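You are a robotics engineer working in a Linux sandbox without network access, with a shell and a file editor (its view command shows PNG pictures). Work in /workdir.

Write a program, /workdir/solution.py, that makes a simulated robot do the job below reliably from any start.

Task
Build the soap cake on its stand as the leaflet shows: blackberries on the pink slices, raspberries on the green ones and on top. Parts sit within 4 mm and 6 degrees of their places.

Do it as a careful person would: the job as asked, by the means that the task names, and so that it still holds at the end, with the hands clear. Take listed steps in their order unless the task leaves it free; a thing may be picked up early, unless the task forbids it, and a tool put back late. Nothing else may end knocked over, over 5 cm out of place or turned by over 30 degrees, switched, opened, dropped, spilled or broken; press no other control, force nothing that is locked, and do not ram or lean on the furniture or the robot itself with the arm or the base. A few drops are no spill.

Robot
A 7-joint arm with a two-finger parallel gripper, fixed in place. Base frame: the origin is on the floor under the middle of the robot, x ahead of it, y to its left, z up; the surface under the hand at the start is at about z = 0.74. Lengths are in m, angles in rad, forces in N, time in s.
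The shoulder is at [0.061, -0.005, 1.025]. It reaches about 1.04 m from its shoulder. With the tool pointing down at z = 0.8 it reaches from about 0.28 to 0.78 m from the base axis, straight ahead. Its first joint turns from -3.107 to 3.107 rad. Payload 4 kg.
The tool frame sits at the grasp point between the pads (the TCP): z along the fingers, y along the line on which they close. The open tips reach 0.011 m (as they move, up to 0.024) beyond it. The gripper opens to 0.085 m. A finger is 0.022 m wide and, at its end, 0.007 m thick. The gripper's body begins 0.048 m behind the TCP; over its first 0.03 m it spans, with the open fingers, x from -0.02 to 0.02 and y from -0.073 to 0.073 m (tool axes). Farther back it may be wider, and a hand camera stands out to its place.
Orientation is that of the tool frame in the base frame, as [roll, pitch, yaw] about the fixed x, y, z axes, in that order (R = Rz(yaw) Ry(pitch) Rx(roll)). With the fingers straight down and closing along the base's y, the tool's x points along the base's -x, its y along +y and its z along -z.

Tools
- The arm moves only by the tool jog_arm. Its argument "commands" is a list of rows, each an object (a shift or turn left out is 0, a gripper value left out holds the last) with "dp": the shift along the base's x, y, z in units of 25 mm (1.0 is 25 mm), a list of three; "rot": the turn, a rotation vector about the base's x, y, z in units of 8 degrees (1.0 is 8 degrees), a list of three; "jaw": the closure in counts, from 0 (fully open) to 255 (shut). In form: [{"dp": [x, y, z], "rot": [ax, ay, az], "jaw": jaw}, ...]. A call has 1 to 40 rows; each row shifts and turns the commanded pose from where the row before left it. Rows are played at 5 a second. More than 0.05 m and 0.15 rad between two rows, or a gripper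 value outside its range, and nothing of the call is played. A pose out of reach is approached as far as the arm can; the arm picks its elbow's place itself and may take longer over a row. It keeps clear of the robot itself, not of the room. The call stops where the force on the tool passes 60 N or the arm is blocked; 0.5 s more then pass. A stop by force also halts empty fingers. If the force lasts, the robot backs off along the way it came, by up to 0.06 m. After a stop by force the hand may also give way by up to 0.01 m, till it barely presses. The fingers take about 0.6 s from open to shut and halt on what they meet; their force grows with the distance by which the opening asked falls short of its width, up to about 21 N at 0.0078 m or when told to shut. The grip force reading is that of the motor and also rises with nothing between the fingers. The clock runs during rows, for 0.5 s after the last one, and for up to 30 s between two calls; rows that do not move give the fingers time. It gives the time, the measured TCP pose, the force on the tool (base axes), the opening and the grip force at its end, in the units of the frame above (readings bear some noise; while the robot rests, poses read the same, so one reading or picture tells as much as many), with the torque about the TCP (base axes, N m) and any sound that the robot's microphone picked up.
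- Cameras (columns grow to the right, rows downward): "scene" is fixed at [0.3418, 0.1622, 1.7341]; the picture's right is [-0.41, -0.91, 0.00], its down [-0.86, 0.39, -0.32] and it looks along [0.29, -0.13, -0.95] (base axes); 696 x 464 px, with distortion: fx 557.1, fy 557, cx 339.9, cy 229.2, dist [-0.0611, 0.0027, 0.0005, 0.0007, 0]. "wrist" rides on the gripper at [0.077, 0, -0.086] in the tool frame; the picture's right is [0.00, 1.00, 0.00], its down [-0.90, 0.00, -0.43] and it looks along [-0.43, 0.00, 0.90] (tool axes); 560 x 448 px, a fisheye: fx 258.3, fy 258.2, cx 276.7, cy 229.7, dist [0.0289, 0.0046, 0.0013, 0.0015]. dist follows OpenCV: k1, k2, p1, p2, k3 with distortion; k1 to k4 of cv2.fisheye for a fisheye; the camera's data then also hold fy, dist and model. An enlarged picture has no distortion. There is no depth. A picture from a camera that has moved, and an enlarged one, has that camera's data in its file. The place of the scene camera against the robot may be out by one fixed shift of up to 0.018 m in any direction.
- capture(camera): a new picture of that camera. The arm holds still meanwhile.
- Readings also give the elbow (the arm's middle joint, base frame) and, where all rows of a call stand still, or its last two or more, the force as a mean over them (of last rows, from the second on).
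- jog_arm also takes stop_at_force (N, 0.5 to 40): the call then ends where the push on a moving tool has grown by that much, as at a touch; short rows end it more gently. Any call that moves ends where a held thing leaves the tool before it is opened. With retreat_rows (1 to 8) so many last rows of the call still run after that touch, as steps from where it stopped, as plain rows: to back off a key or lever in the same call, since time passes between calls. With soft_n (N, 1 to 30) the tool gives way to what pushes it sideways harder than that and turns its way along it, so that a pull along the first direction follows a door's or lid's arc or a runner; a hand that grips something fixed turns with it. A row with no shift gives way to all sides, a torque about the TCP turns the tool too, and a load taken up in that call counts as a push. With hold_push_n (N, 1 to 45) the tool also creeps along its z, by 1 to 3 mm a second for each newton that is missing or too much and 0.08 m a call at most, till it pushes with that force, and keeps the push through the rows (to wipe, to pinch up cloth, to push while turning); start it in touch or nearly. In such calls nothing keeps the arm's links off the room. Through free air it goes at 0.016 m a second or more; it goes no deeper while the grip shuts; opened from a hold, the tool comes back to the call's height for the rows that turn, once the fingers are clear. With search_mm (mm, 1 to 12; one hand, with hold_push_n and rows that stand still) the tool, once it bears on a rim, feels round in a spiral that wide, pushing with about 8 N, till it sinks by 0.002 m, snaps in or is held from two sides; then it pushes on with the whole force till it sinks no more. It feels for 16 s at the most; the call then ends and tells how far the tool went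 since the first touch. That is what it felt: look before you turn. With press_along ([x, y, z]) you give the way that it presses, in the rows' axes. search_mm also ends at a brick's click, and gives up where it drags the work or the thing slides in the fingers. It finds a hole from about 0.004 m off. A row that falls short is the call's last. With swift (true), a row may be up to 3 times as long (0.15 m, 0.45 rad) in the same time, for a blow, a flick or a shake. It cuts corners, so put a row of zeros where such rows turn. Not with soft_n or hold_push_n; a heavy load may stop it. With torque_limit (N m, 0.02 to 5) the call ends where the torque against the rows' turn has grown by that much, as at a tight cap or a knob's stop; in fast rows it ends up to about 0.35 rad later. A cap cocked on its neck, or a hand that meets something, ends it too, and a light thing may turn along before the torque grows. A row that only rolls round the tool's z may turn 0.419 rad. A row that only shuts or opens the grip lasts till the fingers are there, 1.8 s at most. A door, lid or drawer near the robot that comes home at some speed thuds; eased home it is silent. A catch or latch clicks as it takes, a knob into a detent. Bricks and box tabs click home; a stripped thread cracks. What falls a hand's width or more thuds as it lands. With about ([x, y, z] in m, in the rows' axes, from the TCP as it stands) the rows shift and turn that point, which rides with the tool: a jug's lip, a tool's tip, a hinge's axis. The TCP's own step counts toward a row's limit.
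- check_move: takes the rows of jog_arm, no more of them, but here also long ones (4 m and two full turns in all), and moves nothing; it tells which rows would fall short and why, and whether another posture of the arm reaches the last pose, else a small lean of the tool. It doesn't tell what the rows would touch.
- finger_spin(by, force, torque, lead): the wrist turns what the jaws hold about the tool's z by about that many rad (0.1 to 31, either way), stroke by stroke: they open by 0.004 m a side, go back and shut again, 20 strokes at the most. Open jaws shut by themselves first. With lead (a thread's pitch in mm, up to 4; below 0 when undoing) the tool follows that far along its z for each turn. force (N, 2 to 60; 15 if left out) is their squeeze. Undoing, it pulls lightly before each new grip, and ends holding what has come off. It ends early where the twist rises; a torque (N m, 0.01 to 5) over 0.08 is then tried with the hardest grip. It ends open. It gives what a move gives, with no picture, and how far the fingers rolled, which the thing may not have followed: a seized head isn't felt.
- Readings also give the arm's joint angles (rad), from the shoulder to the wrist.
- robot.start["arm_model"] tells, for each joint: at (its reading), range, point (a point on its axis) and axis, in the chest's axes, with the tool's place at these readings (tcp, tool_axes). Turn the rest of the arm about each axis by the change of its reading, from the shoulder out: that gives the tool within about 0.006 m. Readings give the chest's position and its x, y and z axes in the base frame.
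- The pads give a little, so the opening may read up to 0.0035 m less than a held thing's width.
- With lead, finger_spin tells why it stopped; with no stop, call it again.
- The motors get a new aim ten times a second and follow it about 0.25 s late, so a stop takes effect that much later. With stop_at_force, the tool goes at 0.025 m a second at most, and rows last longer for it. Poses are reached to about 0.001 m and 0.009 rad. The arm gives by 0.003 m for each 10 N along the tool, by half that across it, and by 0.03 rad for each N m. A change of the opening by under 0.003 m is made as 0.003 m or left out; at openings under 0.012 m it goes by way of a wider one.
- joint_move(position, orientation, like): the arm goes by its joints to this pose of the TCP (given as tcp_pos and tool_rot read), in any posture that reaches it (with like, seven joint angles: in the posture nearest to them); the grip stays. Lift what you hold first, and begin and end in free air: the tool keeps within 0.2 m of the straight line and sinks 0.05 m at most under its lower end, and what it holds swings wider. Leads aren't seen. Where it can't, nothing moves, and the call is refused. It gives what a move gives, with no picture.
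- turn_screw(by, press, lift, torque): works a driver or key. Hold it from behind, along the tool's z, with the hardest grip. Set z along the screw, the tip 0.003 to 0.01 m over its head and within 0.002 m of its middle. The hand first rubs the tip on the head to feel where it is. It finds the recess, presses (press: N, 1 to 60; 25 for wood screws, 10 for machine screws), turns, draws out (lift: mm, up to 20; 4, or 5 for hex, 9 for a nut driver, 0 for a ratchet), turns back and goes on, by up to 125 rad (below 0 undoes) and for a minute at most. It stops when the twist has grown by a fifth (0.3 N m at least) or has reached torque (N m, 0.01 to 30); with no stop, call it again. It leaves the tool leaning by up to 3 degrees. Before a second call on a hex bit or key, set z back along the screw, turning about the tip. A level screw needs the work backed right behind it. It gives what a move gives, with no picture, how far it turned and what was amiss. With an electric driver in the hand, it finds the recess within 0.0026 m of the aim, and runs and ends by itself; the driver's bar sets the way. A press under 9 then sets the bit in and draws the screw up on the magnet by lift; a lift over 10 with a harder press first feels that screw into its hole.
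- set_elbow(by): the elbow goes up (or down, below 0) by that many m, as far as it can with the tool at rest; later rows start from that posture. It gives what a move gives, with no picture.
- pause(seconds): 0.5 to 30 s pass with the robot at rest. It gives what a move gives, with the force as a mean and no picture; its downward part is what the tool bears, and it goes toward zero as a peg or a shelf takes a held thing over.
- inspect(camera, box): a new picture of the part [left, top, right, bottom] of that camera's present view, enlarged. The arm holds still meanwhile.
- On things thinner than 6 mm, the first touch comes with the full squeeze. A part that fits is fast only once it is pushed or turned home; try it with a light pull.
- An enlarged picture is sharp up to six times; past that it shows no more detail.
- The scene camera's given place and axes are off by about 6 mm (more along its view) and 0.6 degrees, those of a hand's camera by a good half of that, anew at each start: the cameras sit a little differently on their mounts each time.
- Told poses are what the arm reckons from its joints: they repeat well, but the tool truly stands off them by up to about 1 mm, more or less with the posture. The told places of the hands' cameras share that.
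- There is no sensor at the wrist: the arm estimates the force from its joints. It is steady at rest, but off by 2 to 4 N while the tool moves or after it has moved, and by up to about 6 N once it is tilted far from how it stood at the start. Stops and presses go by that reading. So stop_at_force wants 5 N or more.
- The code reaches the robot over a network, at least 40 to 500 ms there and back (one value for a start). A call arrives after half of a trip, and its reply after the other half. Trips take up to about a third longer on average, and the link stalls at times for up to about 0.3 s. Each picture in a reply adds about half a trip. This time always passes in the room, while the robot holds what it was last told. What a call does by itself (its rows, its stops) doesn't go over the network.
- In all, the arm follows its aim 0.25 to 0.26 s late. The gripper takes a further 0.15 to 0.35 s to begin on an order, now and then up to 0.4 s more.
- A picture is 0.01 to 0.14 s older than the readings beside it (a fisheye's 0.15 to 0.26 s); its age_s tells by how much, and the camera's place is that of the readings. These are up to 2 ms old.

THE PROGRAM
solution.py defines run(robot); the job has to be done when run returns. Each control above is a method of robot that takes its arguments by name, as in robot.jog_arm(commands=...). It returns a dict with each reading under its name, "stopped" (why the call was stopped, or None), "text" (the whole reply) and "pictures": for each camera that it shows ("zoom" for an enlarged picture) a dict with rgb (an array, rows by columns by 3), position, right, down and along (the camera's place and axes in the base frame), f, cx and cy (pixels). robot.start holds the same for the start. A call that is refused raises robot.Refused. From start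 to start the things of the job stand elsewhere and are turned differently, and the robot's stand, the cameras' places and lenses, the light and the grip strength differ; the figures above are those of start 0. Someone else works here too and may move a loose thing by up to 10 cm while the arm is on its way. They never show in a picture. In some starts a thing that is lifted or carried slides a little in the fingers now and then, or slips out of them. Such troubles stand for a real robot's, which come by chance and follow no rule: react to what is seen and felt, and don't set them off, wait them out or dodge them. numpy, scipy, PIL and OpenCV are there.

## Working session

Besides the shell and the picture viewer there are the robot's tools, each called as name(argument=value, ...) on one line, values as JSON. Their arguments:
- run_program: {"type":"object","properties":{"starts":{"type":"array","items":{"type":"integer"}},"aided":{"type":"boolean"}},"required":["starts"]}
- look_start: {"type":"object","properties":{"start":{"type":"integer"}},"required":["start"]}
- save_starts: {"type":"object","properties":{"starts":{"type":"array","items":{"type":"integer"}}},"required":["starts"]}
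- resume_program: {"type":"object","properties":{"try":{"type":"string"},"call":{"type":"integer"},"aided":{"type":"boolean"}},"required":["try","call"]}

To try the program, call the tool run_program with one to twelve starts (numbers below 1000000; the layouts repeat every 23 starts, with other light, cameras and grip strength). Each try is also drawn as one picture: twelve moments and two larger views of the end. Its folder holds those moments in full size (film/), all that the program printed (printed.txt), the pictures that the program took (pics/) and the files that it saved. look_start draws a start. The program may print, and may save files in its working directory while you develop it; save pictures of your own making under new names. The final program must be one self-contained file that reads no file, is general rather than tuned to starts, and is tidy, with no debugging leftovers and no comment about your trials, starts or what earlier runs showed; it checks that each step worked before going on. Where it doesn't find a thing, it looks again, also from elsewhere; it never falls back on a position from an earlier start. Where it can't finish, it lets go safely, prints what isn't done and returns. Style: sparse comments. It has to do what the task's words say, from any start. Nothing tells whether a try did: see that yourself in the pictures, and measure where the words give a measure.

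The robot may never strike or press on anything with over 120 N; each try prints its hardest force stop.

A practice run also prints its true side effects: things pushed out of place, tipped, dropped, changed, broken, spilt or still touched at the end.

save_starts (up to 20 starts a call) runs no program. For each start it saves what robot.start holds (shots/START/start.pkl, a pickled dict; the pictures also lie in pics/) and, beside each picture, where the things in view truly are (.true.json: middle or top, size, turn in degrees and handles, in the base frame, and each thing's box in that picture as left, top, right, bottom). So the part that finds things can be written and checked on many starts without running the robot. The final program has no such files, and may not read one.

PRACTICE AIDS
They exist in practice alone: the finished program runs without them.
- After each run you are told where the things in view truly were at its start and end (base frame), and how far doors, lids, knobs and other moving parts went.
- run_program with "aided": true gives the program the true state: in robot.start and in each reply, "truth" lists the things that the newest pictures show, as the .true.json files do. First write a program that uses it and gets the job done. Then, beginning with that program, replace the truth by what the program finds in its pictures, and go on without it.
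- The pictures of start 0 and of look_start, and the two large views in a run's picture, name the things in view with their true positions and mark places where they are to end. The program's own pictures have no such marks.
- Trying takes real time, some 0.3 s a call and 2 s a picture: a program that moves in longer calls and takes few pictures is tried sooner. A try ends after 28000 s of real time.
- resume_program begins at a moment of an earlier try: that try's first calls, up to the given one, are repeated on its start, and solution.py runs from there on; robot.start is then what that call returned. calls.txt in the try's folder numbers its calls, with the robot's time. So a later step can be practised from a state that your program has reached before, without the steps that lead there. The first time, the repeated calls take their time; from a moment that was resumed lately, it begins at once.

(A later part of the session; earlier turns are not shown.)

View /workdir/tmp/a.png

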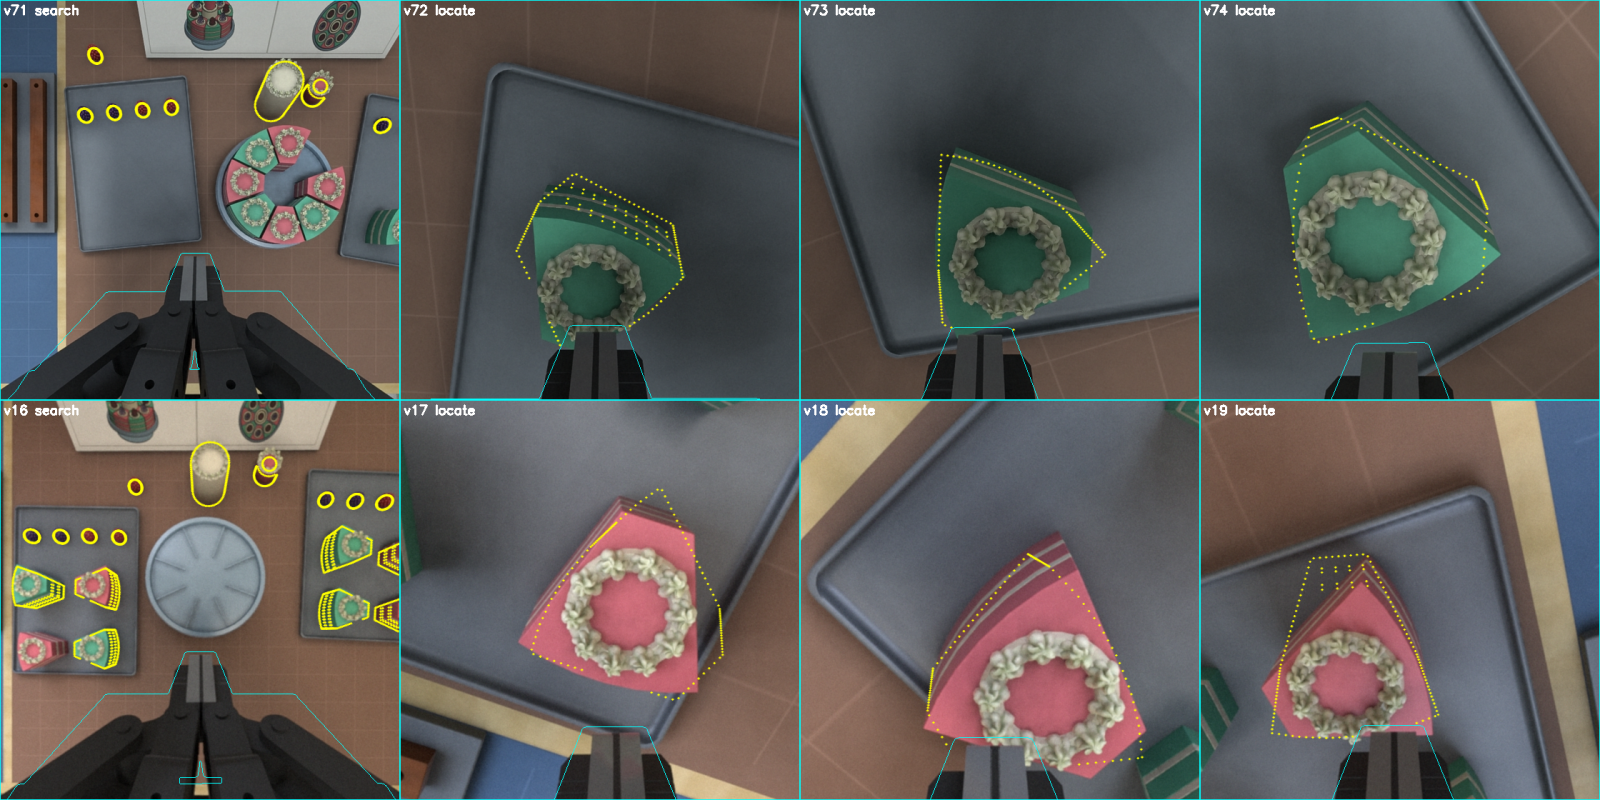

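```bash
cd /workdir && ls && cat mk.sh && wc -l src/* && cat src/a_geometry.py src/b_vision.py
```

```text
__pycache__
aided.py
ana.py
base.py
col.py
col2.py
dev.py
ev.sh
f.sh
fit2.py
fit3.py
fit_slice.py
fit_stand.py
geo.py
mk.sh
mont.py
pics
runs
shots
solution.py
src
start0
t1.py
t2.py
t3.py
t4.py
t5.py
t6.py
t7.py
tmp
util.py
#!/bin/bash
cd /workdir && cat src/[a-y]_*.py src/z_debug.py $1 > solution.py && python -m py_compile solution.py && wc -l solution.py
  293 src/a_geometry.py
  341 src/b_vision.py
  271 src/c_bench.py
  121 src/d_arm.py
  106 src/e_plan.py
  376 src/f_job.py
   82 src/z_debug.py
 1590 total
"""Builds the soap cake on its stand, guided by the wrist camera.

Every part has a small 3-D model. Its colours find it in a picture and its edges
give its pose: on the table, in the fingers and at last on the cake.
"""
import functools
import itertools

import cv2
import numpy as np
from scipy.spatial import ConvexHull
from scipy.spatial.transform import Rotation

TABLE = 0.740
TRAY_FLOOR = 0.004
STAND_FLOOR = 0.046
SLICE_RADIUS = 0.056
RING_HEIGHT = 0.007
UP = np.array([0.0, 0.0, 1.0])
FLIP = np.diag([1.0, -1.0, -1.0, 1.0])


# ---------------------------------------------------------------- geometry

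def wrap(angle, period=2 * np.pi):
    return (angle + period / 2) % period - period / 2


def unit(v):
    return v / (np.linalg.norm(v, axis=-1, keepdims=True) + 1e-12)


def frame(position=(0, 0, 0), yaw=0.0, pitch=0.0, roll=0.0):
    pose = np.eye(4)
    pose[:3, :3] = Rotation.from_euler("ZYX", [yaw, pitch, roll]).as_matrix()
    pose[:3, 3] = position
    return pose


def shifted(pose, by):
    pose = pose.copy()
    pose[:3, 3] += by
    return pose


def twist(step, centre=np.zeros(3)):
    """The motion that turns by step[3:] about centre and shifts by step[:3]."""
    pose = np.eye(4)
    pose[:3, :3] = Rotation.from_rotvec(step[3:]).as_matrix()
    pose[:3, 3] = step[:3] + centre - pose[:3, :3] @ centre
    return pose


def inverse(pose):
    return np.linalg.inv(pose)


def apply(pose, points):
    return points @ pose[:3, :3].T + pose[:3, 3]


def turn_between(a, b):
    return Rotation.from_matrix(b[:3, :3] @ a[:3, :3].T).as_rotvec()


def yaw_of(pose):
    return np.arctan2(pose[1, 0], pose[0, 0])


def tilt_of(pose):
    return np.arccos(np.clip(pose[2, 2], -1, 1))


def circle(radius, z=0.0, count=36, x=0.0):
    angles = np.arange(count) * 2 * np.pi / count
    return np.c_[x + radius * np.cos(angles), radius * np.sin(angles), np.full(count, z)]


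def lathe(profile, count=36, x=0.0):
    return np.vstack([circle(r, z, count, x) for r, z in profile])


def box(xs, ys, zs):
    return np.array(list(itertools.product(xs, ys, zs)), float)


def along_loop(corners, spacing):
    """Evenly spaced points on a closed polygon, with its direction at each."""
    sides = np.roll(corners, -1, axis=0) - corners
    lengths = np.linalg.norm(sides, axis=1)
    ends = np.cumsum(lengths)
    at = np.arange(spacing / 2, ends[-1], spacing)
    side = np.searchsorted(ends, at)
    directions = unit(sides)[side]
    return corners[side] + directions * (at - ends[side] + lengths[side])[:, None], directions


class Solid:
    """A convex body."""

    def __init__(self, points):
        hull = ConvexHull(points)
        self.corners = points[hull.vertices]
        _, first = np.unique(hull.equations.round(4) + 0.0, axis=0, return_index=True)
        self.normals, self.offsets = hull.equations[first, :3], hull.equations[first, 3]
        self.middle = (points.min(0) + points.max(0)) / 2
        self.radius = np.linalg.norm(points - self.middle, axis=1).max()

    def distance(self, points):
        return (points @ self.normals.T + self.offsets).max(-1)

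    def exit(self, points, directions, margin=0.0):
        """How far each ray runs till it leaves the body; 0 where it misses."""
        gap = margin - points @ self.normals.T - self.offsets
        rate = directions @ self.normals.T + 1e-12
        enter = np.where(rate < 0, gap / rate, -np.inf).max(-1)
        leave = np.where(rate > 0, gap / rate, np.inf).min(-1)
        return np.where(enter < leave, np.maximum(leave, 0), 0)


# ---------------------------------------------------------------- the parts

MAT, TRAY, STEEL, PAPER, CREAM, PINK, GREEN, RED, PURPLE, OTHER, HIDDEN = range(11)

# Hues are (log R/G, log B/G) less those of the mat.
HUES = {
    MAT: [(0, 0), (0.08, -0.05), (0.06, 0.06)],
    TRAY: [(-0.28, 0.19)],
    STEEL: [(-0.365, 0.245)],
    PAPER: [(-0.21, 0.11)],
    CREAM: [(-0.21, 0.02), (-0.26, -0.12), (-0.15, -0.02), (-0.33, -0.02)],
    PINK: [(0.33, 0.21), (0.48, 0.2)],
    GREEN: [(-0.75, -0.03)],
    RED: [(0.72, 0.12), (1.0, 0.1)],
    PURPLE: [(0.0, 0.56), (0.2, 0.85)],
    OTHER: [(-0.52, 0.42), (-0.1, -0.22), (0.28, -0.28)],
}
PUREST = {STEEL: (-0.42, 0.28), CREAM: (-0.26, -0.03), PINK: (0.65, 0.2),
          GREEN: (-0.95, -0.05), RED: (1.1, 0.1), PURPLE: (0.3, 1.0)}


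class Kind:
    """The model of a part, with its origin in the middle of its foot and z up."""

    def __init__(self, name, colour, body, width=0.0, grip_height=0.0, grip_depth=0.007, seat=0.0):
        self.name, self.colour, self.width, self.seat = name, colour, width, seat
        self.grip_height, self.grip_depth = grip_height, grip_depth
        self.body = self.solid = Solid(body)
        self.height = body[:, 2].max()
        self.ring = None
        self.round = True
        self.spots = np.zeros((0, 8))   # point, normal, colour, area
        self.lines = np.zeros((0, 9))   # point, direction away from the colour, normal

    def add_spots(self, points, normals, colour, area):
        rest = np.broadcast_to(normals, points.shape), np.tile([colour, area], (len(points), 1))
        self.spots = np.vstack([self.spots, np.hstack([points, *rest])])

    def add_line(self, points, away, normals):
        rest = np.broadcast_to(away, points.shape), np.broadcast_to(normals, points.shape)
        self.lines = np.vstack([self.lines, np.hstack([points, *rest])])

    def add_faces(self, outline, levels, ring_x, ring_inner):
        """Colours of a prism with a ring of piped cream on its top."""
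        pitch = np.ptp(outline[:, 0]) / 11
        rim, directions = along_loop(outline, 1.5 * pitch)
        for z in levels:
            self.add_spots(rim + z * UP, np.cross(directions, UP), self.colour, 3)
        steps = np.arange(-7, 8) * pitch
        grid = box(steps, steps, [0])
        grid = grid[self.body.distance(grid + self.height / 2 * UP) < -0.002]
        radius = np.hypot(grid[:, 0] - ring_x, grid[:, 1])
        bare = (radius < ring_inner - 0.002) | (radius > ring_inner + 0.009)
        self.add_spots(grid[::2], -UP, self.colour, 2)
        self.add_spots(grid[bare] + self.height * UP, UP, self.colour, 1.5)

        top, out = self.height, circle(1, count=18)
        self.add_spots(circle(ring_inner + 0.0037, top + 0.005, 18, ring_x), UP, CREAM, 2.5)
        self.add_spots(circle(ring_inner + 0.005, top + 0.004, 18, ring_x), unit(out + 0.3 * UP), CREAM, 2)
        ring = lathe([(ring_inner + 0.0078, top), (ring_inner + 0.0078, top + 0.004),
                      (ring_inner + 0.005, top + RING_HEIGHT)], 16, ring_x)
        self.ring = Solid(ring)
        self.solid = Solid(np.vstack([self.body.corners, ring]))


def slice_kind(name, colour):
    inner, outer, gap, half, height = 0.030, 0.082, 0.0015, np.pi / 8, 0.047
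    nose = inner * np.tan(half) - gap / np.cos(half)
    arc = np.linspace(-1, 1, 7) * (half - gap / outer)
    outline = np.vstack([[inner, nose, 0], [inner, -nose, 0],
                         outer * np.c_[np.cos(arc), np.sin(arc), 0 * arc]]) - [SLICE_RADIUS, 0, 0]
    kind = Kind(name, colour, np.vstack([outline, outline + height * UP]), 0.052, 0.025, 0.011, 0.0012)
    kind.round = False
    kind.add_faces(outline, (0.007, 0.023, 0.040), kind.seat, 0.012)
    rim, directions = along_loop(outline, 0.005)
    for stripe, side in itertools.product((0.0148, 0.0315), (-1, 1)):
        kind.add_line(rim + (stripe + 0.0022 * side) * UP, -side * UP, np.cross(directions, UP))
    return kind


def drum_kind(name, colour, radius, height, ring_inner, grip_height):
    profile = [(radius - 0.0018, 0), (radius, 0.0018), (radius, height)]
    kind = Kind(name, colour, lathe(profile, 24), 2 * radius, grip_height)
    kind.add_faces(circle(radius), height * np.array([0.5, 0.7, 0.9]), 0, ring_inner)
    if colour == CREAM:
        profile += [(radius - 0.0012, height + 0.004), (radius - 0.004, height + 0.006)]
        kind.body, kind.ring = Solid(lathe(profile, 24)), None
    else:
        kind.add_line(circle(radius, height), UP, circle(1))
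        kind.add_line(circle(ring_inner, height + 0.002), circle(1), UP)
    return kind


def berry_kind(name, colour):
    radius, middle = 0.011, 0.009
    angles = np.radians([-50, -25, 0, 22, 45, 67, 85])
    body = lathe(np.c_[radius * np.cos(angles), middle + radius * np.sin(angles)], 16)
    kind = Kind(name, colour, body, 0.0195, 0.002)
    outward = unit(body - middle * UP)
    kind.add_spots(body - 0.0015 * outward, outward, colour, 1)
    kind.solid = Solid(lathe([(radius, 0), (radius, 0.012), (0.005, 0.021)], 8))
    return kind


def stand_kind():
    kind = Kind("stand", STEEL, lathe([(0.094, 0.037), (0.094, 0.045), (0.0915, 0.052)], 60))
    kind.solid = Solid(lathe([(0.095, 0), (0.095, 0.052)], 24))
    return kind


PINK_SLICE = slice_kind("pink slice", PINK)
GREEN_SLICE = slice_kind("green slice", GREEN)
CORE = drum_kind("core", CREAM, 0.0281, 0.069, 0.020, 0.056)
TIER = drum_kind("tier", PINK, 0.0187, 0.028, 0.0112, 0.010)
BLACKBERRY = berry_kind("blackberry", PURPLE)
RASPBERRY = berry_kind("raspberry", RED)
STAND = stand_kind()
KINDS = (PINK_SLICE, GREEN_SLICE, CORE, TIER, BLACKBERRY, RASPBERRY)
SLICES, BERRIES = KINDS[:2], KINDS[4:]


class Part:
    def __init__(self, kind, pose):
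        self.kind, self.pose = kind, pose
        self.match = 1.0

    @property
    def middle(self):
        return apply(self.pose, self.kind.solid.middle)

    @property
    def corners(self):
        return apply(self.pose, self.kind.solid.corners)

    def distance(self, points):
        return self.kind.solid.distance(apply(inverse(self.pose), points))

    def exit(self, points, directions, margin=0.0):
        local = apply(inverse(self.pose), points)
        return self.kind.solid.exit(local, directions @ self.pose[:3, :3], margin)


# ---------------------------------------------------------------- the hand

def tip_depth(opening):
    """How far the fingertips reach beyond the TCP."""
    return np.sqrt(0.05715 ** 2 - (opening / 2 - 0.0051) ** 2) - 0.0325


def finger_pieces(opening):
    """Corner points of the convex pieces of both fingers and the palm, in tool axes."""
    y, z = opening / 2, tip_depth(opening)
    tip = box((-0.011, 0.011), (y, y + 0.007), [z])
    pad = box((-0.011, 0.011), (y, y + 0.012), [z - 0.032])
    joint = box((-0.014, 0.014), (y + 0.002, y + 0.031), [z - 0.047])
    link = box((-0.020, 0.020), (y + 0.010, y + 0.031), [z - 0.043])
    root = box((-0.020, 0.020), (0.006, max(0.045, y + 0.031)), [-0.070])
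    pieces = [np.vstack(pair) for pair in ((tip, pad), (pad, joint), (link, root))]
    pieces += [piece * [1, -1, 1] for piece in pieces]
    return pieces + [box((-0.020, 0.020), (-0.04, 0.04), (-0.048, -0.078))]


@functools.lru_cache(maxsize=64)
def hand_points(opening):
    """Points on the fingers, the body and the camera, in tool axes."""
    body = box((-0.04, 0.04), (-0.045, 0.045), (-0.075, -0.16))
    camera = box((0.04, 0.102), (-0.025, 0.025), (-0.072, -0.125))
    corners = np.array(finger_pieces(opening) + [body, camera])
    a, b = np.triu_indices(8, 1)
    points = [corners, (corners[:, a] + corners[:, b]) / 2]
    return np.unique(np.concatenate(points, axis=1).reshape(-1, 3).round(4), axis=0)


# ---------------------------------------------------------------- seeing

def colour_table():
    names = np.array([name for name, hues in HUES.items() for _ in hues], np.uint8)
    hues = np.concatenate(list(HUES.values()))
    grid = np.stack(np.mgrid[-128:128, -128:128], -1) / 100
    return names[np.linalg.norm(grid[:, :, None] - hues, axis=-1).argmin(-1)]


COLOUR_TABLE = colour_table()
LIKENESS = np.eye(HIDDEN + 1)   # of the colour expected and the colour seen
LIKENESS[CREAM, PAPER] = LIKENESS[RED, PINK] = LIKENESS[PINK, RED] = 0.7
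LIKENESS[PINK, MAT] = 0.25


def log_colours(rgb):
    """The hue and the brightness of each pixel."""
    log = np.log(cv2.GaussianBlur(rgb.astype(np.float32), (0, 0), 0.8) + 2)
    return log[..., ::2] - log[..., 1:2], log.mean(-1)


def camera_pose(picture):
    pose = np.eye(4)
    axes = np.array([picture["right"], picture["down"], picture["along"]]).T
    pose[:3, :3] = Rotation.from_matrix(axes).as_matrix()
    pose[:3, 3] = picture["position"]
    return pose


class Camera:
    """What is known of the wrist camera: its told mount, that mount's error, its colour cast."""

    def __init__(self, picture, tool):
        self.lens = picture
        self.mount = inverse(tool) @ camera_pose(picture)
        self.error = np.eye(4)
        self.cast = np.zeros(2, np.float32)

    def balance(self, views):
        """Takes the colour cast from the mat, the commonest reddish brown."""
        hues = np.vstack([view.hue[::4, ::4].reshape(-1, 2) for view in views])
        self.cast[:] = 0.24, -0.15
        for radius in (0.17, 0.12, 0.08, 0.05):
            self.cast[:] = np.median(hues[np.linalg.norm(hues - self.cast, axis=1) < radius], 0)

    def window(self, tool, points):
        """A square of the fisheye picture that holds these points."""
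        local = apply(inverse(tool @ self.mount), points)
        angle = np.arccos(unit(local)[:, 2:])
        pixels = unit(local[:, :2]) * angle * (1 + self.lens["dist"][0] * angle ** 2)
        pixels = pixels * self.lens["f"] + [self.lens["cx"], self.lens["cy"]]
        middle = (pixels.min(0) + pixels.max(0)) / 2
        half = np.clip(np.ptp(pixels, axis=0).max() / 2, 45, 165)
        height, width = self.lens["rgb"].shape[:2]
        middle = np.clip(middle, half + 20, [width - half - 20, height - half - 20])
        return [int(v) for v in np.r_[middle - half, middle + half]]


class View:
    """An enlarged wrist picture, sorted into colours."""

    def __init__(self, camera, picture, tool, opening):
        self.camera, self.tool = camera, tool
        self.f, self.centre = picture["f"], np.array([picture["cx"], picture["cy"]])
        self.hue, self.light = log_colours(picture["rgb"])
        self.opening = opening
        self.sort_colours()

    def sort_colours(self):
        self.hidden = np.zeros(self.light.shape, np.uint8)
        for piece in finger_pieces(self.opening):
            self.paint(self.hidden, apply(self.tool, piece), 1, margin=0.001)
        self.hidden[[0, -1]] = self.hidden[:, [0, -1]] = 1
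        cell = np.clip(np.rint((self.hue - self.camera.cast) * 100) + 128, 0, 255).astype(int)
        self.colours = np.where(self.hidden, HIDDEN, COLOUR_TABLE[cell[..., 0], cell[..., 1]])

    @property
    def pose(self):
        return self.tool @ self.camera.mount @ self.camera.error

    @property
    def eye(self):
        return self.pose[:3, 3]

    def pixels(self, points):
        local = apply(inverse(self.pose), points)
        return local[..., :2] / np.maximum(local[..., 2:], 0.005) * self.f + self.centre

    def pixel_size(self, points):
        return np.maximum(apply(inverse(self.pose), points)[..., 2], 0.005) / self.f

    def rays(self, pixels):
        flat = (pixels - self.centre) / self.f
        return np.concatenate([flat, np.ones_like(flat[..., :1])], -1) @ self.pose[:3, :3].T

    def on_level(self, pixels, z):
        rays = self.rays(pixels)
        return self.eye + rays * (z - self.eye[2]) / np.minimum(rays[..., 2:], -0.05)

    def colours_at(self, points):
        height, width = self.colours.shape
        at = np.clip(np.rint(self.pixels(points)), 0, [width - 1, height - 1]).astype(int)
        return self.colours[at[..., 1], at[..., 0]]

    def silhouette(self, corners):
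        return corners[cv2.convexHull(self.pixels(corners).astype(np.float32), returnPoints=False)[:, 0]]

    def paint(self, image, points, value, margin=0.0):
        """Fills the outline of a convex body."""
        outline = cv2.convexHull(np.clip(self.pixels(points), -9999, 9999).round().astype(np.int32))
        cv2.fillConvexPoly(image, outline, value)
        if margin:
            thickness = 2 * margin / self.pixel_size(points.mean(0))
            cv2.polylines(image, [outline], True, value, int(np.clip(thickness, 1, 200)))

    @staticmethod
    def sample(image, pixels):
        pixels = pixels.astype(np.float32)
        return cv2.remap(image, pixels[..., 0], pixels[..., 1], cv2.INTER_LINEAR,
                         borderMode=cv2.BORDER_REPLICATE)


def screened(eye, points, others):
    """Which of the points lie behind other parts."""
    toward = unit(eye - points)
    hidden = np.zeros(len(points), bool)
    for other in others:
        hidden |= other.exit(points, toward, 0.0005) > 0.002
    return hidden


def agreement(view, kind, poses, others=()):
    """For each pose, the share of the model that shows its colour and the share in sight."""
    spots, turns = kind.spots, poses[:, :3, :3].transpose(0, 2, 1)
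    points = spots[:, :3] @ turns + poses[:, None, :3, 3]
    facing = (spots[:, 3:6] @ turns * unit(view.eye - points[:, :1])).sum(-1)
    weights = np.maximum(facing, 0) * spots[:, 7]
    colours = view.colours_at(points)
    seen = weights * (colours != HIDDEN)
    if others:
        seen *= ~screened(view.eye, points.mean(0), others)
    total = weights.sum(1)
    matching = (seen * LIKENESS[spots[:, 6].astype(int), colours]).sum(1)
    return (matching + 0.5 * 0.02 * total) / (seen.sum(1) + 0.02 * total), seen.sum(1) / total


def best_pose(view, kind, poses, span, step, axes=np.eye(3)[:2], others=()):
    """The best match among the poses, each shifted over ever finer grids along two axes."""
    poses = np.array(poses)
    for keep in (8, 3, 1):
        steps = np.arange(-span, span + step / 2, step)
        shifts = box(steps, steps, [0])[:, :2] @ axes
        tried = np.repeat(poses[:, None], len(shifts), axis=1)
        tried[..., :3, 3] += shifts
        share, seen = agreement(view, kind, tried.reshape(-1, 4, 4), others)
        scores = (share * (0.7 + 0.3 * seen)).reshape(len(poses), -1) - np.linalg.norm(shifts, axis=1)
        best = np.argsort(-scores.max(1))[:keep]
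        poses = tried[best, scores[best].argmax(1)]
        span, step = step, step / 2
    return poses[0], scores.max()


def any_poses(views, kind, centre):
    """Poses near the centre, any way up, that match all the views well."""
    random = np.random.default_rng(0)
    turning = kind not in BERRIES

    def scatter(poses, count, shift, turn):
        poses = np.repeat(poses, count, axis=0)
        middles = poses[:, :3, :3] @ kind.solid.middle + poses[:, :3, 3]
        turns = Rotation.from_rotvec(random.normal(0, turn * turning, (len(poses), 3))).as_matrix()
        poses[:, :3, :3] = turns @ poses[:, :3, :3]
        poses[:, :3, 3] = random.normal(middles, shift) - poses[:, :3, :3] @ kind.solid.middle
        return poses.reshape(-1, count, 4, 4)

    start = frame(centre - kind.solid.middle)[None]
    poses = np.vstack([scatter(start, 2000, 0.005, 9)[0], spun(start[0], centre, np.arange(0, 6.2, 0.2))])
    tried = poses[:, None]
    for keep, scale in ((60, 1), (40, 0.7), (25, 0.5), (15, 0.35), (10, 0.25), (8, 0.15), (6, 0)):
        results = [agreement(view, kind, tried.reshape(-1, 4, 4)) for view in views]
        scores = sum(share * (0.7 + 0.3 * seen) for share, seen in results).reshape(len(tried), -1)
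        best = np.argsort(-scores.max(1))[:keep]
        poses = tried[best, scores[best].argmax(1)]
        tried = np.hstack([poses[:, None], scatter(poses, 50, 0.005 * scale, 0.22 * scale)])
    return poses


def colour_share(views, part, others=()):
    """The share of the part in sight that shows its colours, and the most of it that a view shows."""
    share, seen = np.array([agreement(view, part.kind, part.pose[None], others) for view in views])[..., 0].T
    return np.average(share, weights=seen + 1e-6), seen.max()


def spill(view, part):
    """The share of a band round the part's outline that has the part's colour too."""
    points = along_loop(view.silhouette(part.corners), 0.002)[0]
    outward = points - part.middle
    sight = unit(part.middle - view.eye)
    outward = unit(outward - np.outer(outward @ sight, sight))
    return np.mean(view.colours_at(points + 0.004 * outward) == part.kind.colour)


def spun(pose, centre, angles):
    return [twist(np.r_[0, 0, 0, angle * UP], centre) @ pose for angle in angles]


def model_edges(view, part, others):
    """Points on the part's visible edges, and in the picture the way out of its colour."""
    kind = part.kind
    corners = apply(part.pose, kind.body.corners)
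    points, directions = along_loop(view.silhouette(corners), kind.body.radius / 18)
    away = np.cross(directions, view.eye - points)
    away *= np.sign(((points - corners.mean(0)) * away).sum(1))[:, None]
    if kind.ring:
        eye, local = apply(inverse(part.pose), view.eye), apply(inverse(part.pose), points)
        beyond = local - 0.03 * unit(eye - local)
        clear = kind.ring.exit(beyond, unit(eye - local), 0.0012) == 0
        points, away = points[clear], away[clear]

    lines = apply(part.pose, kind.lines[:, :3])
    line_away, normals = (kind.lines[:, k:k + 3] @ part.pose[:3, :3].T for k in (3, 6))
    toward = unit(view.eye - lines)
    across = np.cross(np.cross(line_away, normals), toward)
    across *= np.sign((across * line_away).sum(1))[:, None]
    facing = (normals * toward).sum(1) > 0.25
    points, away = np.vstack([points, lines[facing]]), unit(np.vstack([away, across[facing]]))

    keep = (view.colours_at(points) != HIDDEN) & ~screened(view.eye, points, others)
    return points[keep], unit(away[keep] @ view.pose[:3, :2])


def find_edges(view, part, reach, others=()):
    """Model points, the normals of the sight planes through the edges found near them, and
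    how many points were tried."""
    points, outward = model_edges(view, part, others)
    if not len(points):
        return points, points, 0
    pixels, sideways = view.pixels(points), outward[:, ::-1] * [1, -1]
    reach = reach / view.pixel_size(points)[:, None]
    step = np.maximum(reach / 14, 0.5)
    offsets = step * np.arange(-18, 19)
    line = pixels[:, None] + offsets[..., None] * outward[:, None]
    lanes = [line + (k * step * sideways)[:, None] for k in (-3, 0, 3)]
    hue = np.mean([view.sample(view.hue, lane) for lane in lanes], 0) - view.camera.cast
    foreign = np.linalg.norm(hue - PUREST[part.kind.colour], axis=-1)
    if part.kind in BERRIES:
        foreign = np.maximum(foreign, 0.45)

    def rise(values):
        sums = values[:, :-2] + values[:, 1:-1] + values[:, 2:]
        return (sums[:, 4:] - sums[:, :-4]) / 3

    strength = rise(foreign)
    if part.kind.colour == CREAM:
        strength += 0.15 * abs(rise(view.sample(view.light, line)))
    covered = view.sample(view.hidden, line)
    strength[(covered[:, :-6] | covered[:, 6:]) > 0] = 0
    offsets, rows = offsets[:, 3:-3], np.arange(len(points))
    peak = (strength * np.exp(-(offsets / np.maximum(reach, 3)) ** 2))[:, 1:-1].argmax(1) + 1
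    before, top, after = (strength[rows, peak + k] for k in (-1, 0, 1))
    between = np.clip((after - before) / (2 * np.maximum(2 * top - before - after, 1e-6)), -1, 1)
    found = pixels + outward * (offsets[rows, peak] + between * step[:, 0])[:, None]
    normals = unit(np.cross(view.rays(found), view.rays(found + sideways)))
    return points[top > 0.035], normals[top > 0.035], len(points)


def robust_weights(misses, pixel, reach):
    noise = np.maximum(np.maximum(0.0003, 0.6 * pixel), reach / 5)
    return 1 / np.hypot(noise, misses) / 2


def fit(parts, views, spread, axes=np.eye(3), reaches=(0.005, 0.003, 0.002, 0.0015), others=()):
    """Moves the parts as one onto their edges and tells which share of the edges fits.

    spread is how far they may be off, along and about the axes."""
    prior = np.kron(np.eye(2), axes.T) / np.maximum(spread, 1e-6)[:, None]
    centre, total, share = parts[0].middle, np.zeros(6), 0.0
    for reach in reaches:
        found, tried = [], 0
        for view, part in itertools.product(views, parts):
            screens = [other for other in (*parts, *others) if other is not part]
            points, normals, count = find_edges(view, part, reach, screens)
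            found.append(np.c_[normals, np.cross(points - centre, normals),
                               ((points - view.eye) * normals).sum(1), view.pixel_size(points)])
            tried += count
        found = np.vstack(found)
        slopes, misses, pixel = found[:, :6], found[:, 6], found[:, 7]
        step = np.zeros(6)
        for _ in range(4):
            weights = robust_weights(misses + slopes @ step, pixel, reach)
            step = np.linalg.lstsq(np.vstack([slopes * weights[:, None], prior]),
                                   -np.r_[misses * weights, prior @ total], rcond=None)[0]
        for part in parts:
            part.pose = twist(step, centre) @ part.pose
        centre, total = centre + step[:3], total + step
        share = (abs(misses + slopes @ step) < np.maximum(0.001, 1.5 * pixel)).sum() / max(tried, 20)
    return share


def calibrate(camera, stand, views):
    """Finds the error of the camera's mount and the stand's place from views of its rim."""
    spread = np.array([0.005] * 3 + [0.01] * 3 + [0.05, 0.05, 0.0005])
    total, share = np.zeros(9), 0.0
    for reach in (0.012, 0.008, 0.005, 0.003, 0.002, 0.002):
        found, tried = [], 0
        for view in views:
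            points, normals, count = find_edges(view, stand, reach)
            sight, axes = points - view.eye, view.pose[:3, :3]
            found.append(np.c_[-normals @ axes, np.cross(normals, sight) @ axes, normals,
                               (sight * normals).sum(1), view.pixel_size(points)])
            tried += count
        found = np.vstack(found)
        slopes, misses, pixel = found[:, :9], found[:, 9], found[:, 10]
        step = np.zeros(9)
        for _ in range(4):
            weights = robust_weights(misses + slopes @ step, pixel, reach) / 3
            step = np.linalg.lstsq(np.vstack([slopes * weights[:, None], np.diag(1 / spread)]),
                                   -np.r_[misses * weights, total / spread], rcond=None)[0]
        camera.error = camera.error @ twist(step[:6])
        stand.pose = shifted(stand.pose, step[6:])
        total += step
        share = (abs(misses + slopes @ step) < 0.001).sum() / max(tried, 20)
    return share


def rib_yaw(stand, views):
    """The stand's turn, within half a slice of the base's axes, from its eight ribs."""
    angles = np.radians(np.arange(0, 360, 0.25))
    spokes = np.c_[np.cos(angles), np.sin(angles), 0 * angles]
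    points = np.linspace(0.040, 0.076, 20)[:, None, None] * spokes
    points += stand.pose[:3, 3] + (STAND_FLOOR + 0.002) * UP
    contrast = 0
    for view in views:
        light = view.sample(view.light, view.pixels(points))
        ridge = abs(light - (np.roll(light, 14, 1) + np.roll(light, -14, 1)) / 2)
        contrast += np.minimum(ridge, 0.15) * (view.colours_at(points) != HIDDEN)
    folded = contrast.mean(0).reshape(8, -1).mean(0)
    folded = sum(np.roll(folded, k) * np.exp(-(k / 10) ** 2) for k in range(-25, 26))
    return wrap(angles[folded.argmax()] - np.pi / 8, np.pi / 4)
```

```bash
cd /workdir && cat src/c_bench.py src/d_arm.py
```

```text
# ---------------------------------------------------------------- the bench

CELL = 0.003
PLAN = np.stack(np.mgrid[0.25:0.96:CELL, -0.7:0.7:CELL, 0:1], -1)[:, :, 0]


def disc(radius):
    size = 2 * int(round(radius / CELL)) + 1
    return cv2.getStructuringElement(cv2.MORPH_ELLIPSE, (size, size))


def plan_points(cells):
    """Places on the table for (column, row) cells of the plan."""
    return PLAN[0, 0] + np.c_[cells[:, ::-1] * CELL, np.full(len(cells), TABLE)]


def regions(mask, least_area):
    opened = cv2.morphologyEx(mask.astype(np.uint8), cv2.MORPH_OPEN, disc(0.004))
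    outlines = cv2.findContours(opened, cv2.RETR_EXTERNAL, cv2.CHAIN_APPROX_SIMPLE)[0]
    outlines = [o for o in outlines if cv2.contourArea(o) * CELL ** 2 > least_area]
    return sorted(outlines, key=cv2.contourArea, reverse=True)


def plan_colours(views, z):
    """Which colours some view shows at each cell of the plan at this height."""
    seen = np.array([view.colours_at(PLAN + z * UP) for view in views])
    return [(seen == colour).any(0) for colour in range(HIDDEN)]


def fixture(name, points):
    return Part(Kind(name, OTHER, points), np.eye(4))


def find_stand(views):
    colours = plan_colours(views, TABLE + STAND.height)
    inside, outside = np.pad(disc(0.084), 9).astype(float), disc(0.111) - np.pad(disc(0.099), 4) * 1.0
    steel = cv2.filter2D((colours[STEEL] & ~colours[MAT]) * 1.0, -1, inside / inside.sum())
    score = steel + 0.5 * cv2.filter2D(colours[MAT] * 1.0, -1, outside / outside.sum())
    cell = np.unravel_index(score.argmax(), score.shape)
    if score[cell] < 0.8:
        return None
    return Part(STAND, frame(PLAN[cell] + TABLE * UP))


class Place:
    """Where a part belongs, in the axes of the part that carries it."""

    def __init__(self, kind, base, pose):
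        self.kind, self.base, self.local = kind, base, pose
        self.part, self.tries = None, 0

    @property
    def pose(self):
        return self.base.part.pose @ self.local

    def miss(self, pose):
        """How far a part with this pose is from sitting here: a distance and an angle."""
        middle = self.kind.body.middle
        distance = np.linalg.norm(apply(pose, middle) - apply(self.pose, middle))
        angle = tilt_of(pose) if self.kind.round else np.linalg.norm(turn_between(self.pose, pose))
        return distance, angle


def leaflet_steps(stand):
    """The places of the cake, step by step."""
    ground = Place(STAND, None, None)
    ground.part = stand

    def slices(kind, first):
        return [Place(kind, ground, frame(yaw=first + k * np.pi / 2) @ frame((SLICE_RADIUS, 0, STAND_FLOOR)))
                for k in range(4)]

    def on_top(kind, bases):
        return [Place(kind, base, frame((base.kind.seat, 0, base.kind.height))) for base in bases]

    pink, green = slices(PINK_SLICE, 0), slices(GREEN_SLICE, np.pi / 4)
    core = [Place(CORE, ground, frame(STAND_FLOOR * UP))]
    tier = on_top(TIER, core)
    return [pink, green, core, tier, on_top(BLACKBERRY, pink), on_top(RASPBERRY, green),
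            on_top(RASPBERRY, tier)]


class Bench:
    """What stands where."""

    def __init__(self, stand, views):
        self.stand, self.steps = stand, leaflet_steps(stand)
        self.loose, self.trays, self.rims, self.leaflet = [], [], [], []
        self.spare_spot = None
        colours = plan_colours(views, TABLE + TRAY_FLOOR)
        self.mat = cv2.morphologyEx(colours[MAT].astype(np.uint8), cv2.MORPH_OPEN, disc(0.003)) > 0
        self.mat_outline = cv2.convexHull(np.vstack(regions(self.mat, 0.01)))
        self.find_trays(colours[TRAY] | colours[STEEL])
        self.find_leaflet(colours[PAPER])

    def off_mat(self, point):
        cell = (point - PLAN[0, 0])[1::-1] / CELL
        return -cv2.pointPolygonTest(self.mat_outline, tuple(cell), True) * CELL

    def off_trays(self, point):
        foot = np.r_[point[:2], TABLE + TRAY_FLOOR / 2]
        return min([tray.distance(foot) for tray in self.trays] + [1.0])

    def find_trays(self, grey):
        beside_stand = np.linalg.norm((PLAN - self.stand.pose[:3, 3])[..., :2], axis=-1) > 0.108
        for outline in regions(grey & ~self.mat & beside_stand, 0.025):
            corners = plan_points(cv2.boxPoints(cv2.minAreaRect(outline)))
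            middle = corners.mean(0)
            if self.off_mat(middle) > 0:
                continue
            self.trays.append(fixture("tray", np.vstack([corners, corners + TRAY_FLOOR * UP])))
            inner = corners + 0.005 * unit(middle - corners)
            for k in range(4):
                strip = np.array([corners[k], corners[k - 1], inner[k], inner[k - 1]])
                self.rims.append(fixture("rim", np.vstack([strip, strip + 0.01 * UP])))

    def find_leaflet(self, paper):
        """The leaflet stands on its edge nearest to the stand and leans back from there."""
        for outline in regions(paper & ~self.mat, 0.01)[:1]:
            corners = plan_points(cv2.approxPolyDP(cv2.convexHull(outline), 2.5, True)[:, 0])
            sides = np.roll(corners, -1, axis=0) - corners
            normals = np.cross(sides, UP)
            normals *= np.sign(((corners.mean(0) - corners) * normals).sum(1))[:, None]
            k = (normals @ unit(corners.mean(0) - self.stand.pose[:3, 3])).argmax()
            back, along = unit(normals[k]), unit(sides[k])
            foot = corners[k] + np.array([-0.012 * along, sides[k] + 0.012 * along]) - 0.003 * back
            wedge = np.vstack([foot, foot + 0.14 * back + 0.27 * UP, foot + 0.2 * back])
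            self.leaflet = [fixture("leaflet", wedge)]

    @property
    def places(self):
        return [place for step in self.steps for place in step]

    @property
    def cake(self):
        return [self.stand] + [place.part for place in self.places if place.part]

    def things(self, but=None):
        return [thing for thing in self.cake + self.loose + self.leaflet if thing is not but]

    def level(self, point):
        """The height of the table or tray under a point."""
        return TABLE + TRAY_FLOOR * (self.off_trays(point) < 0)

    def near(self, points, within, but):
        for thing in self.things(but) + self.rims:
            apart = np.linalg.norm(points[:, :2] - thing.middle[:2], axis=1)
            close = apart < thing.kind.solid.radius + within
            if close.any():
                yield thing, points[close]

    def clearance(self, points, but=None):
        gaps = [thing.distance(close).min() for thing, close in self.near(points, 0.02, but)]
        return min(gaps + [0.02])

    def rise(self, points, margin, but=None):
        """How far the points have to go up to clear everything by the margin."""
        rises = [thing.exit(close, UP, margin).max() for thing, close in self.near(points, margin, but)]
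        return max(rises + [0.0])

    def headroom(self, points, but=None):
        """How far the points have to go up to pass over all things, even ones that were moved."""
        return max(self.rise(points, 0.012, but), TABLE + 0.07 - points[:, 2].min())

    def free_spot(self, near):
        """A place on the mat or a tray with room for a part and the hand."""
        spots = box(np.arange(0.42, 0.67, 0.02), np.arange(-0.3, 0.31, 0.02), [TABLE + 0.008])
        room = np.min([thing.distance(spots) for thing in self.things()]
                      + [rim.distance(spots) + 0.04 for rim in self.rims]
                      + [[0.04 - self.off_mat(spot) for spot in spots]], axis=0)
        spot = spots[(np.minimum(room, 0.1) - 0.04 * np.linalg.norm(spots - near, axis=1)).argmax()]
        return np.r_[spot[:2], self.level(spot)]

    def explained(self, view, known):
        """The pixels whose colour is that of a known thing there."""
        pixels = np.zeros(view.colours.shape, bool)
        for thing in self.cake[1:] + self.leaflet + known:
            if apply(inverse(view.pose), thing.middle)[2] > 0.05:
                inside = np.zeros(view.colours.shape, np.uint8)
                view.paint(inside, thing.corners, 1, margin=0.002)
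                alike = LIKENESS[np.unique(thing.kind.spots[:, 6]).astype(int)].sum(0) > 0.5
                pixels |= (inside > 0) & (alike[view.colours] | (thing in self.leaflet))
        return pixels

    def meet(self, view, pixel):
        """Where a part that shows at the pixel would lie: on the cake or on the table."""
        points = view.on_level(pixel, np.arange(0.16, 0.014, -0.005)[:, None] + TABLE)
        gaps = np.min([thing.distance(points) for thing in self.cake], axis=0)
        return next(iter(points[gaps < 0.008]), points[-1])

    def patches(self, view, colour, known):
        """The middles of the patches of a colour that no known thing accounts for, largest first."""
        size = {PURPLE: 0.012, RED: 0.012, CREAM: 0.04}.get(colour, 0.03)
        width = int(size * view.f / (view.eye[2] - TABLE))
        mask = ((view.colours == colour) & ~self.explained(view, known)).astype(np.uint8)
        mask = cv2.morphologyEx(mask, cv2.MORPH_OPEN, np.ones((3, 3)))
        if colour != CREAM:
            mask = cv2.morphologyEx(mask, cv2.MORPH_CLOSE, np.ones((width // 2 | 1,) * 2))
        density = cv2.GaussianBlur(mask.astype(np.float32), (0, 0), 0.4 * width)
        middles = []
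        for _ in range(10):
            _, top, _, pixel = cv2.minMaxLoc(density)
            if top < 0.25:
                break
            cv2.circle(density, pixel, int(1.3 * width), 0, -1)
            if self.off_mat(view.on_level(np.array(pixel), TABLE + 0.02)) < 0.04:
                middles.append(np.array(pixel))
        return middles

    def identify(self, view, kind, pixel):
        """The part of this kind, upright on the table, that best matches a patch of colour."""
        point = view.on_level(pixel, TABLE + kind.solid.middle[2])
        poses = [frame(np.r_[point[:2], self.level(point)], yaw)
                 for yaw in ([0] if kind.round else np.radians(range(0, 360, 15)))]
        pose, score = best_pose(view, kind, poses, 0.4 * kind.body.radius, 0.1 * kind.body.radius)
        part = Part(kind, pose)
        part.match = 0.0
        if score > 0.5:
            edges = fit([part], [view], np.array([0.005, 0.005, 0, 0, 0, 0.1]), reaches=(0.004, 0.003))
            share, seen = colour_share([view], part)
            part.match = share * (0.5 + 0.5 * edges) * min(1, 0.2 + seen) * (1 - spill(view, part))
        return part

    def take_stock(self, view, least):
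        """Brings the list of loose parts up to date with the upright ones that a view shows."""
        for part in list(self.loose):
            share, seen = colour_share([view], part, self.things(but=part))
            if share < 0.3 and seen > 0.6:
                self.loose.remove(part)
        for colour in (GREEN, PINK, PURPLE, RED, CREAM):
            for pixel in self.patches(view, colour, [part for part in self.loose if part.match > 0.85]):
                found = [self.identify(view, kind, pixel) for kind in KINDS if kind.colour == colour]
                part = max(found, key=lambda part: part.match)
                if part.match > least:
                    self.add(part)

    def add(self, part):
        """Lists a loose part unless something surer is in its place."""
        rivals = [thing for thing in self.things()
                  if thing.distance(part.middle) < 0.003 or part.distance(thing.middle) < 0.003]
        if all(rival in self.loose and rival.match < part.match for rival in rivals):
            self.loose = [other for other in self.loose if other not in rivals] + [part]

    def next_places(self):
        """The empty places of the first step that isn't done."""
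        for step in self.steps:
            empty = [place for place in step if not place.part]
            if empty:
                return empty
        return []

    def parts_for(self, place):
        """The parts for a place. The raspberry that lies apart from the trays is kept for the top."""
        parts = [part for part in self.loose if part.kind is place.kind]
        if place.kind is RASPBERRY and len(parts) > 1:
            if self.spare_spot is None:
                self.spare_spot = max((part.middle for part in parts), key=self.off_trays)
            parts.sort(key=lambda part: np.linalg.norm(part.middle - self.spare_spot))
            return parts[:1] if place.base.kind is TIER else parts[1:]
        return parts

    def neighbours(self, parts):
        return [other for other in self.loose if other not in parts
                and any(np.linalg.norm(other.middle - part.middle) < 0.09 for part in parts)]

    def lacks(self, kind):
        """Whether fewer parts of a kind are known to lie about than the cake still needs."""
        needed = sum(place.kind is kind and not place.part for place in self.places)
        return sum(part.kind is kind for part in self.loose) < needed


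# ---------------------------------------------------------------- the arm

SHOULDER = np.array([0.06, 0.0, 1.025])
UPPER_ARM, FOREARM, HAND_LENGTH = 0.421, 0.314, 0.31
FULL_OPENING, JAW_COUNT = 0.0853, 0.000335


class Surprise(Exception):
    """Things are not as expected, so the robot has to look again."""


class Stuck(Exception):
    """The robot knows no way to go on."""


def hand(position, heading=0.0, lean=0.0, roll=0.0):
    """A tool pose with the fingers down and the camera toward the heading."""
    return frame(position, heading, -lean, roll) @ FLIP


def bearing(point):
    return np.arctan2(point[1], point[0] - SHOULDER[0])


def hand_coordinates(tool):
    """The arguments of hand(), with the heading as the last joint has to take it."""
    heading, pitch, roll = Rotation.from_matrix((tool @ FLIP)[:3, :3]).as_euler("ZYX")
    ahead = bearing(tool[:3, 3])
    return np.r_[tool[:3, 3], ahead + wrap(heading - ahead), -pitch, roll]


def strain(tool):
    """How near a pose is to what the arm can do with its elbow up; 1 is the limit."""
    wrist = tool[:3, 3] - HAND_LENGTH * tool[:3, 2] - SHOULDER
    span = np.linalg.norm(wrist)
    cosine = (FOREARM ** 2 + span ** 2 - UPPER_ARM ** 2) / (2 * FOREARM * span)
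    slope = np.arcsin(wrist[2] / span) - np.arccos(np.clip(cosine, -1, 1))
    forearm = np.cos(slope) * unit(wrist * [1, 1, 0]) + np.sin(slope) * UP
    bend = np.arccos(forearm @ tool[:3, 2])
    axis = np.cross(forearm, tool[:3, 2])
    roll = np.arctan2(axis @ tool[:3, 0], -axis @ tool[:3, 1])
    return max((span - 0.6) / 0.108, (0.45 - span) / 0.15, abs(bend - 1.15) / 0.83, abs(roll) / 2.9)


def between(start, end, step=0.03):
    """Poses from start to end that are a row apart, turning the way the wrist can."""
    start, end = hand_coordinates(start), hand_coordinates(end)
    rows = max(np.linalg.norm((end - start)[:3]) / step, abs(end - start)[3:].sum() / 0.135)
    return [hand(c[:3], *c[3:]) for c in np.linspace(start, end, int(rows) + 2)]


class Arm:
    def __init__(self, robot):
        self.robot, self.state = robot, robot.start
        self.camera = Camera(robot.start["pictures"]["wrist"], self.pose)

    @property
    def pose(self):
        return frame(self.state["tcp_pos"], *self.state["tool_rot"][::-1])

    @property
    def opening(self):
        return self.state["grip_width"]

    def unwind(self):
        """Takes the posture in which the wrist can turn equally far both ways."""
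        self.state = self.robot.joint_move(position=[0.5, 0.0, 1.05], orientation=[np.pi, 0.0, 0.0],
                                           like=[0.0, 0.6, 0.0, 1.4, 0.0, 1.1, 0.0])

    def raise_elbow(self):
        """Keeps the elbow over the arm, clear of the things beside the robot."""
        wrist = self.pose[:3, 3] - HAND_LENGTH * self.pose[:3, 2]
        sideways = unit(np.cross(wrist - SHOULDER, UP))
        if abs((self.state["elbow"] - SHOULDER) @ sideways) > 0.05:
            self.state = self.robot.set_elbow(by=0.2)

    def follow(self, poses, step=0.045, **options):
        """Goes through the poses in one call; false if it was stopped on the way."""
        rows = []
        for last, pose in zip([self.pose] + poses, poses):
            shift, turn = pose[:3, 3] - last[:3, 3], turn_between(last, pose)
            count = int(max(np.linalg.norm(shift) / step, np.linalg.norm(turn) / 0.148)) + 1
            rows += count * [{"dp": (shift / count / 0.025).tolist(),
                              "rot": (turn / count / np.radians(8)).tolist()}]
        self.state = self.robot.jog_arm(commands=rows, **options)
        return not self.state["stopped"]

    def feel_to(self, pose, step=0.005):
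        """Goes slowly to the pose; false if it met something."""
        step = max(step, np.linalg.norm(pose[:3, 3] - self.pose[:3, 3]) / 35)
        return self.follow([pose, pose], step, stop_at_force=7)

    def settle(self, pose, point, within):
        """Corrects till a point that rides with the tool is where the pose puts it."""
        for _ in range(8):
            miss = (apply(self.pose, point) - apply(pose, point)) * [1, 1, 0.5]
            if np.linalg.norm(miss) < within and np.linalg.norm(turn_between(self.pose, pose)) < 0.012:
                break
            if not self.feel_to(pose):
                return False
        return True

    def set_opening(self, opening):
        jaw = int(np.clip(round((FULL_OPENING - opening) / JAW_COUNT), 0, 255))
        self.state = self.robot.jog_arm(commands=[{"jaw": jaw}, {}])

    def enlarge(self, window):
        reply = self.robot.inspect(camera="wrist", box=window)
        return View(self.camera, reply["pictures"]["zoom"], self.pose, self.opening)

    def look_at(self, points):
        return self.enlarge(self.camera.window(self.pose, points))

    def viewpoint(self, point, distance, heading, lean):
        """A tool pose, leaning back toward the robot, from which the point shows clear of the fingers."""
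        tool = hand((0, 0, 0), bearing(point) + heading)
        tool = shifted(tool, point - apply(tool @ self.camera.mount, distance * unit(np.array([0, -0.1, 1]))))
        axis = np.cross(unit((point - SHOULDER) * [1, 1, 0]), UP)
        return twist(np.r_[0, 0, 0, lean * axis], point) @ tool
```

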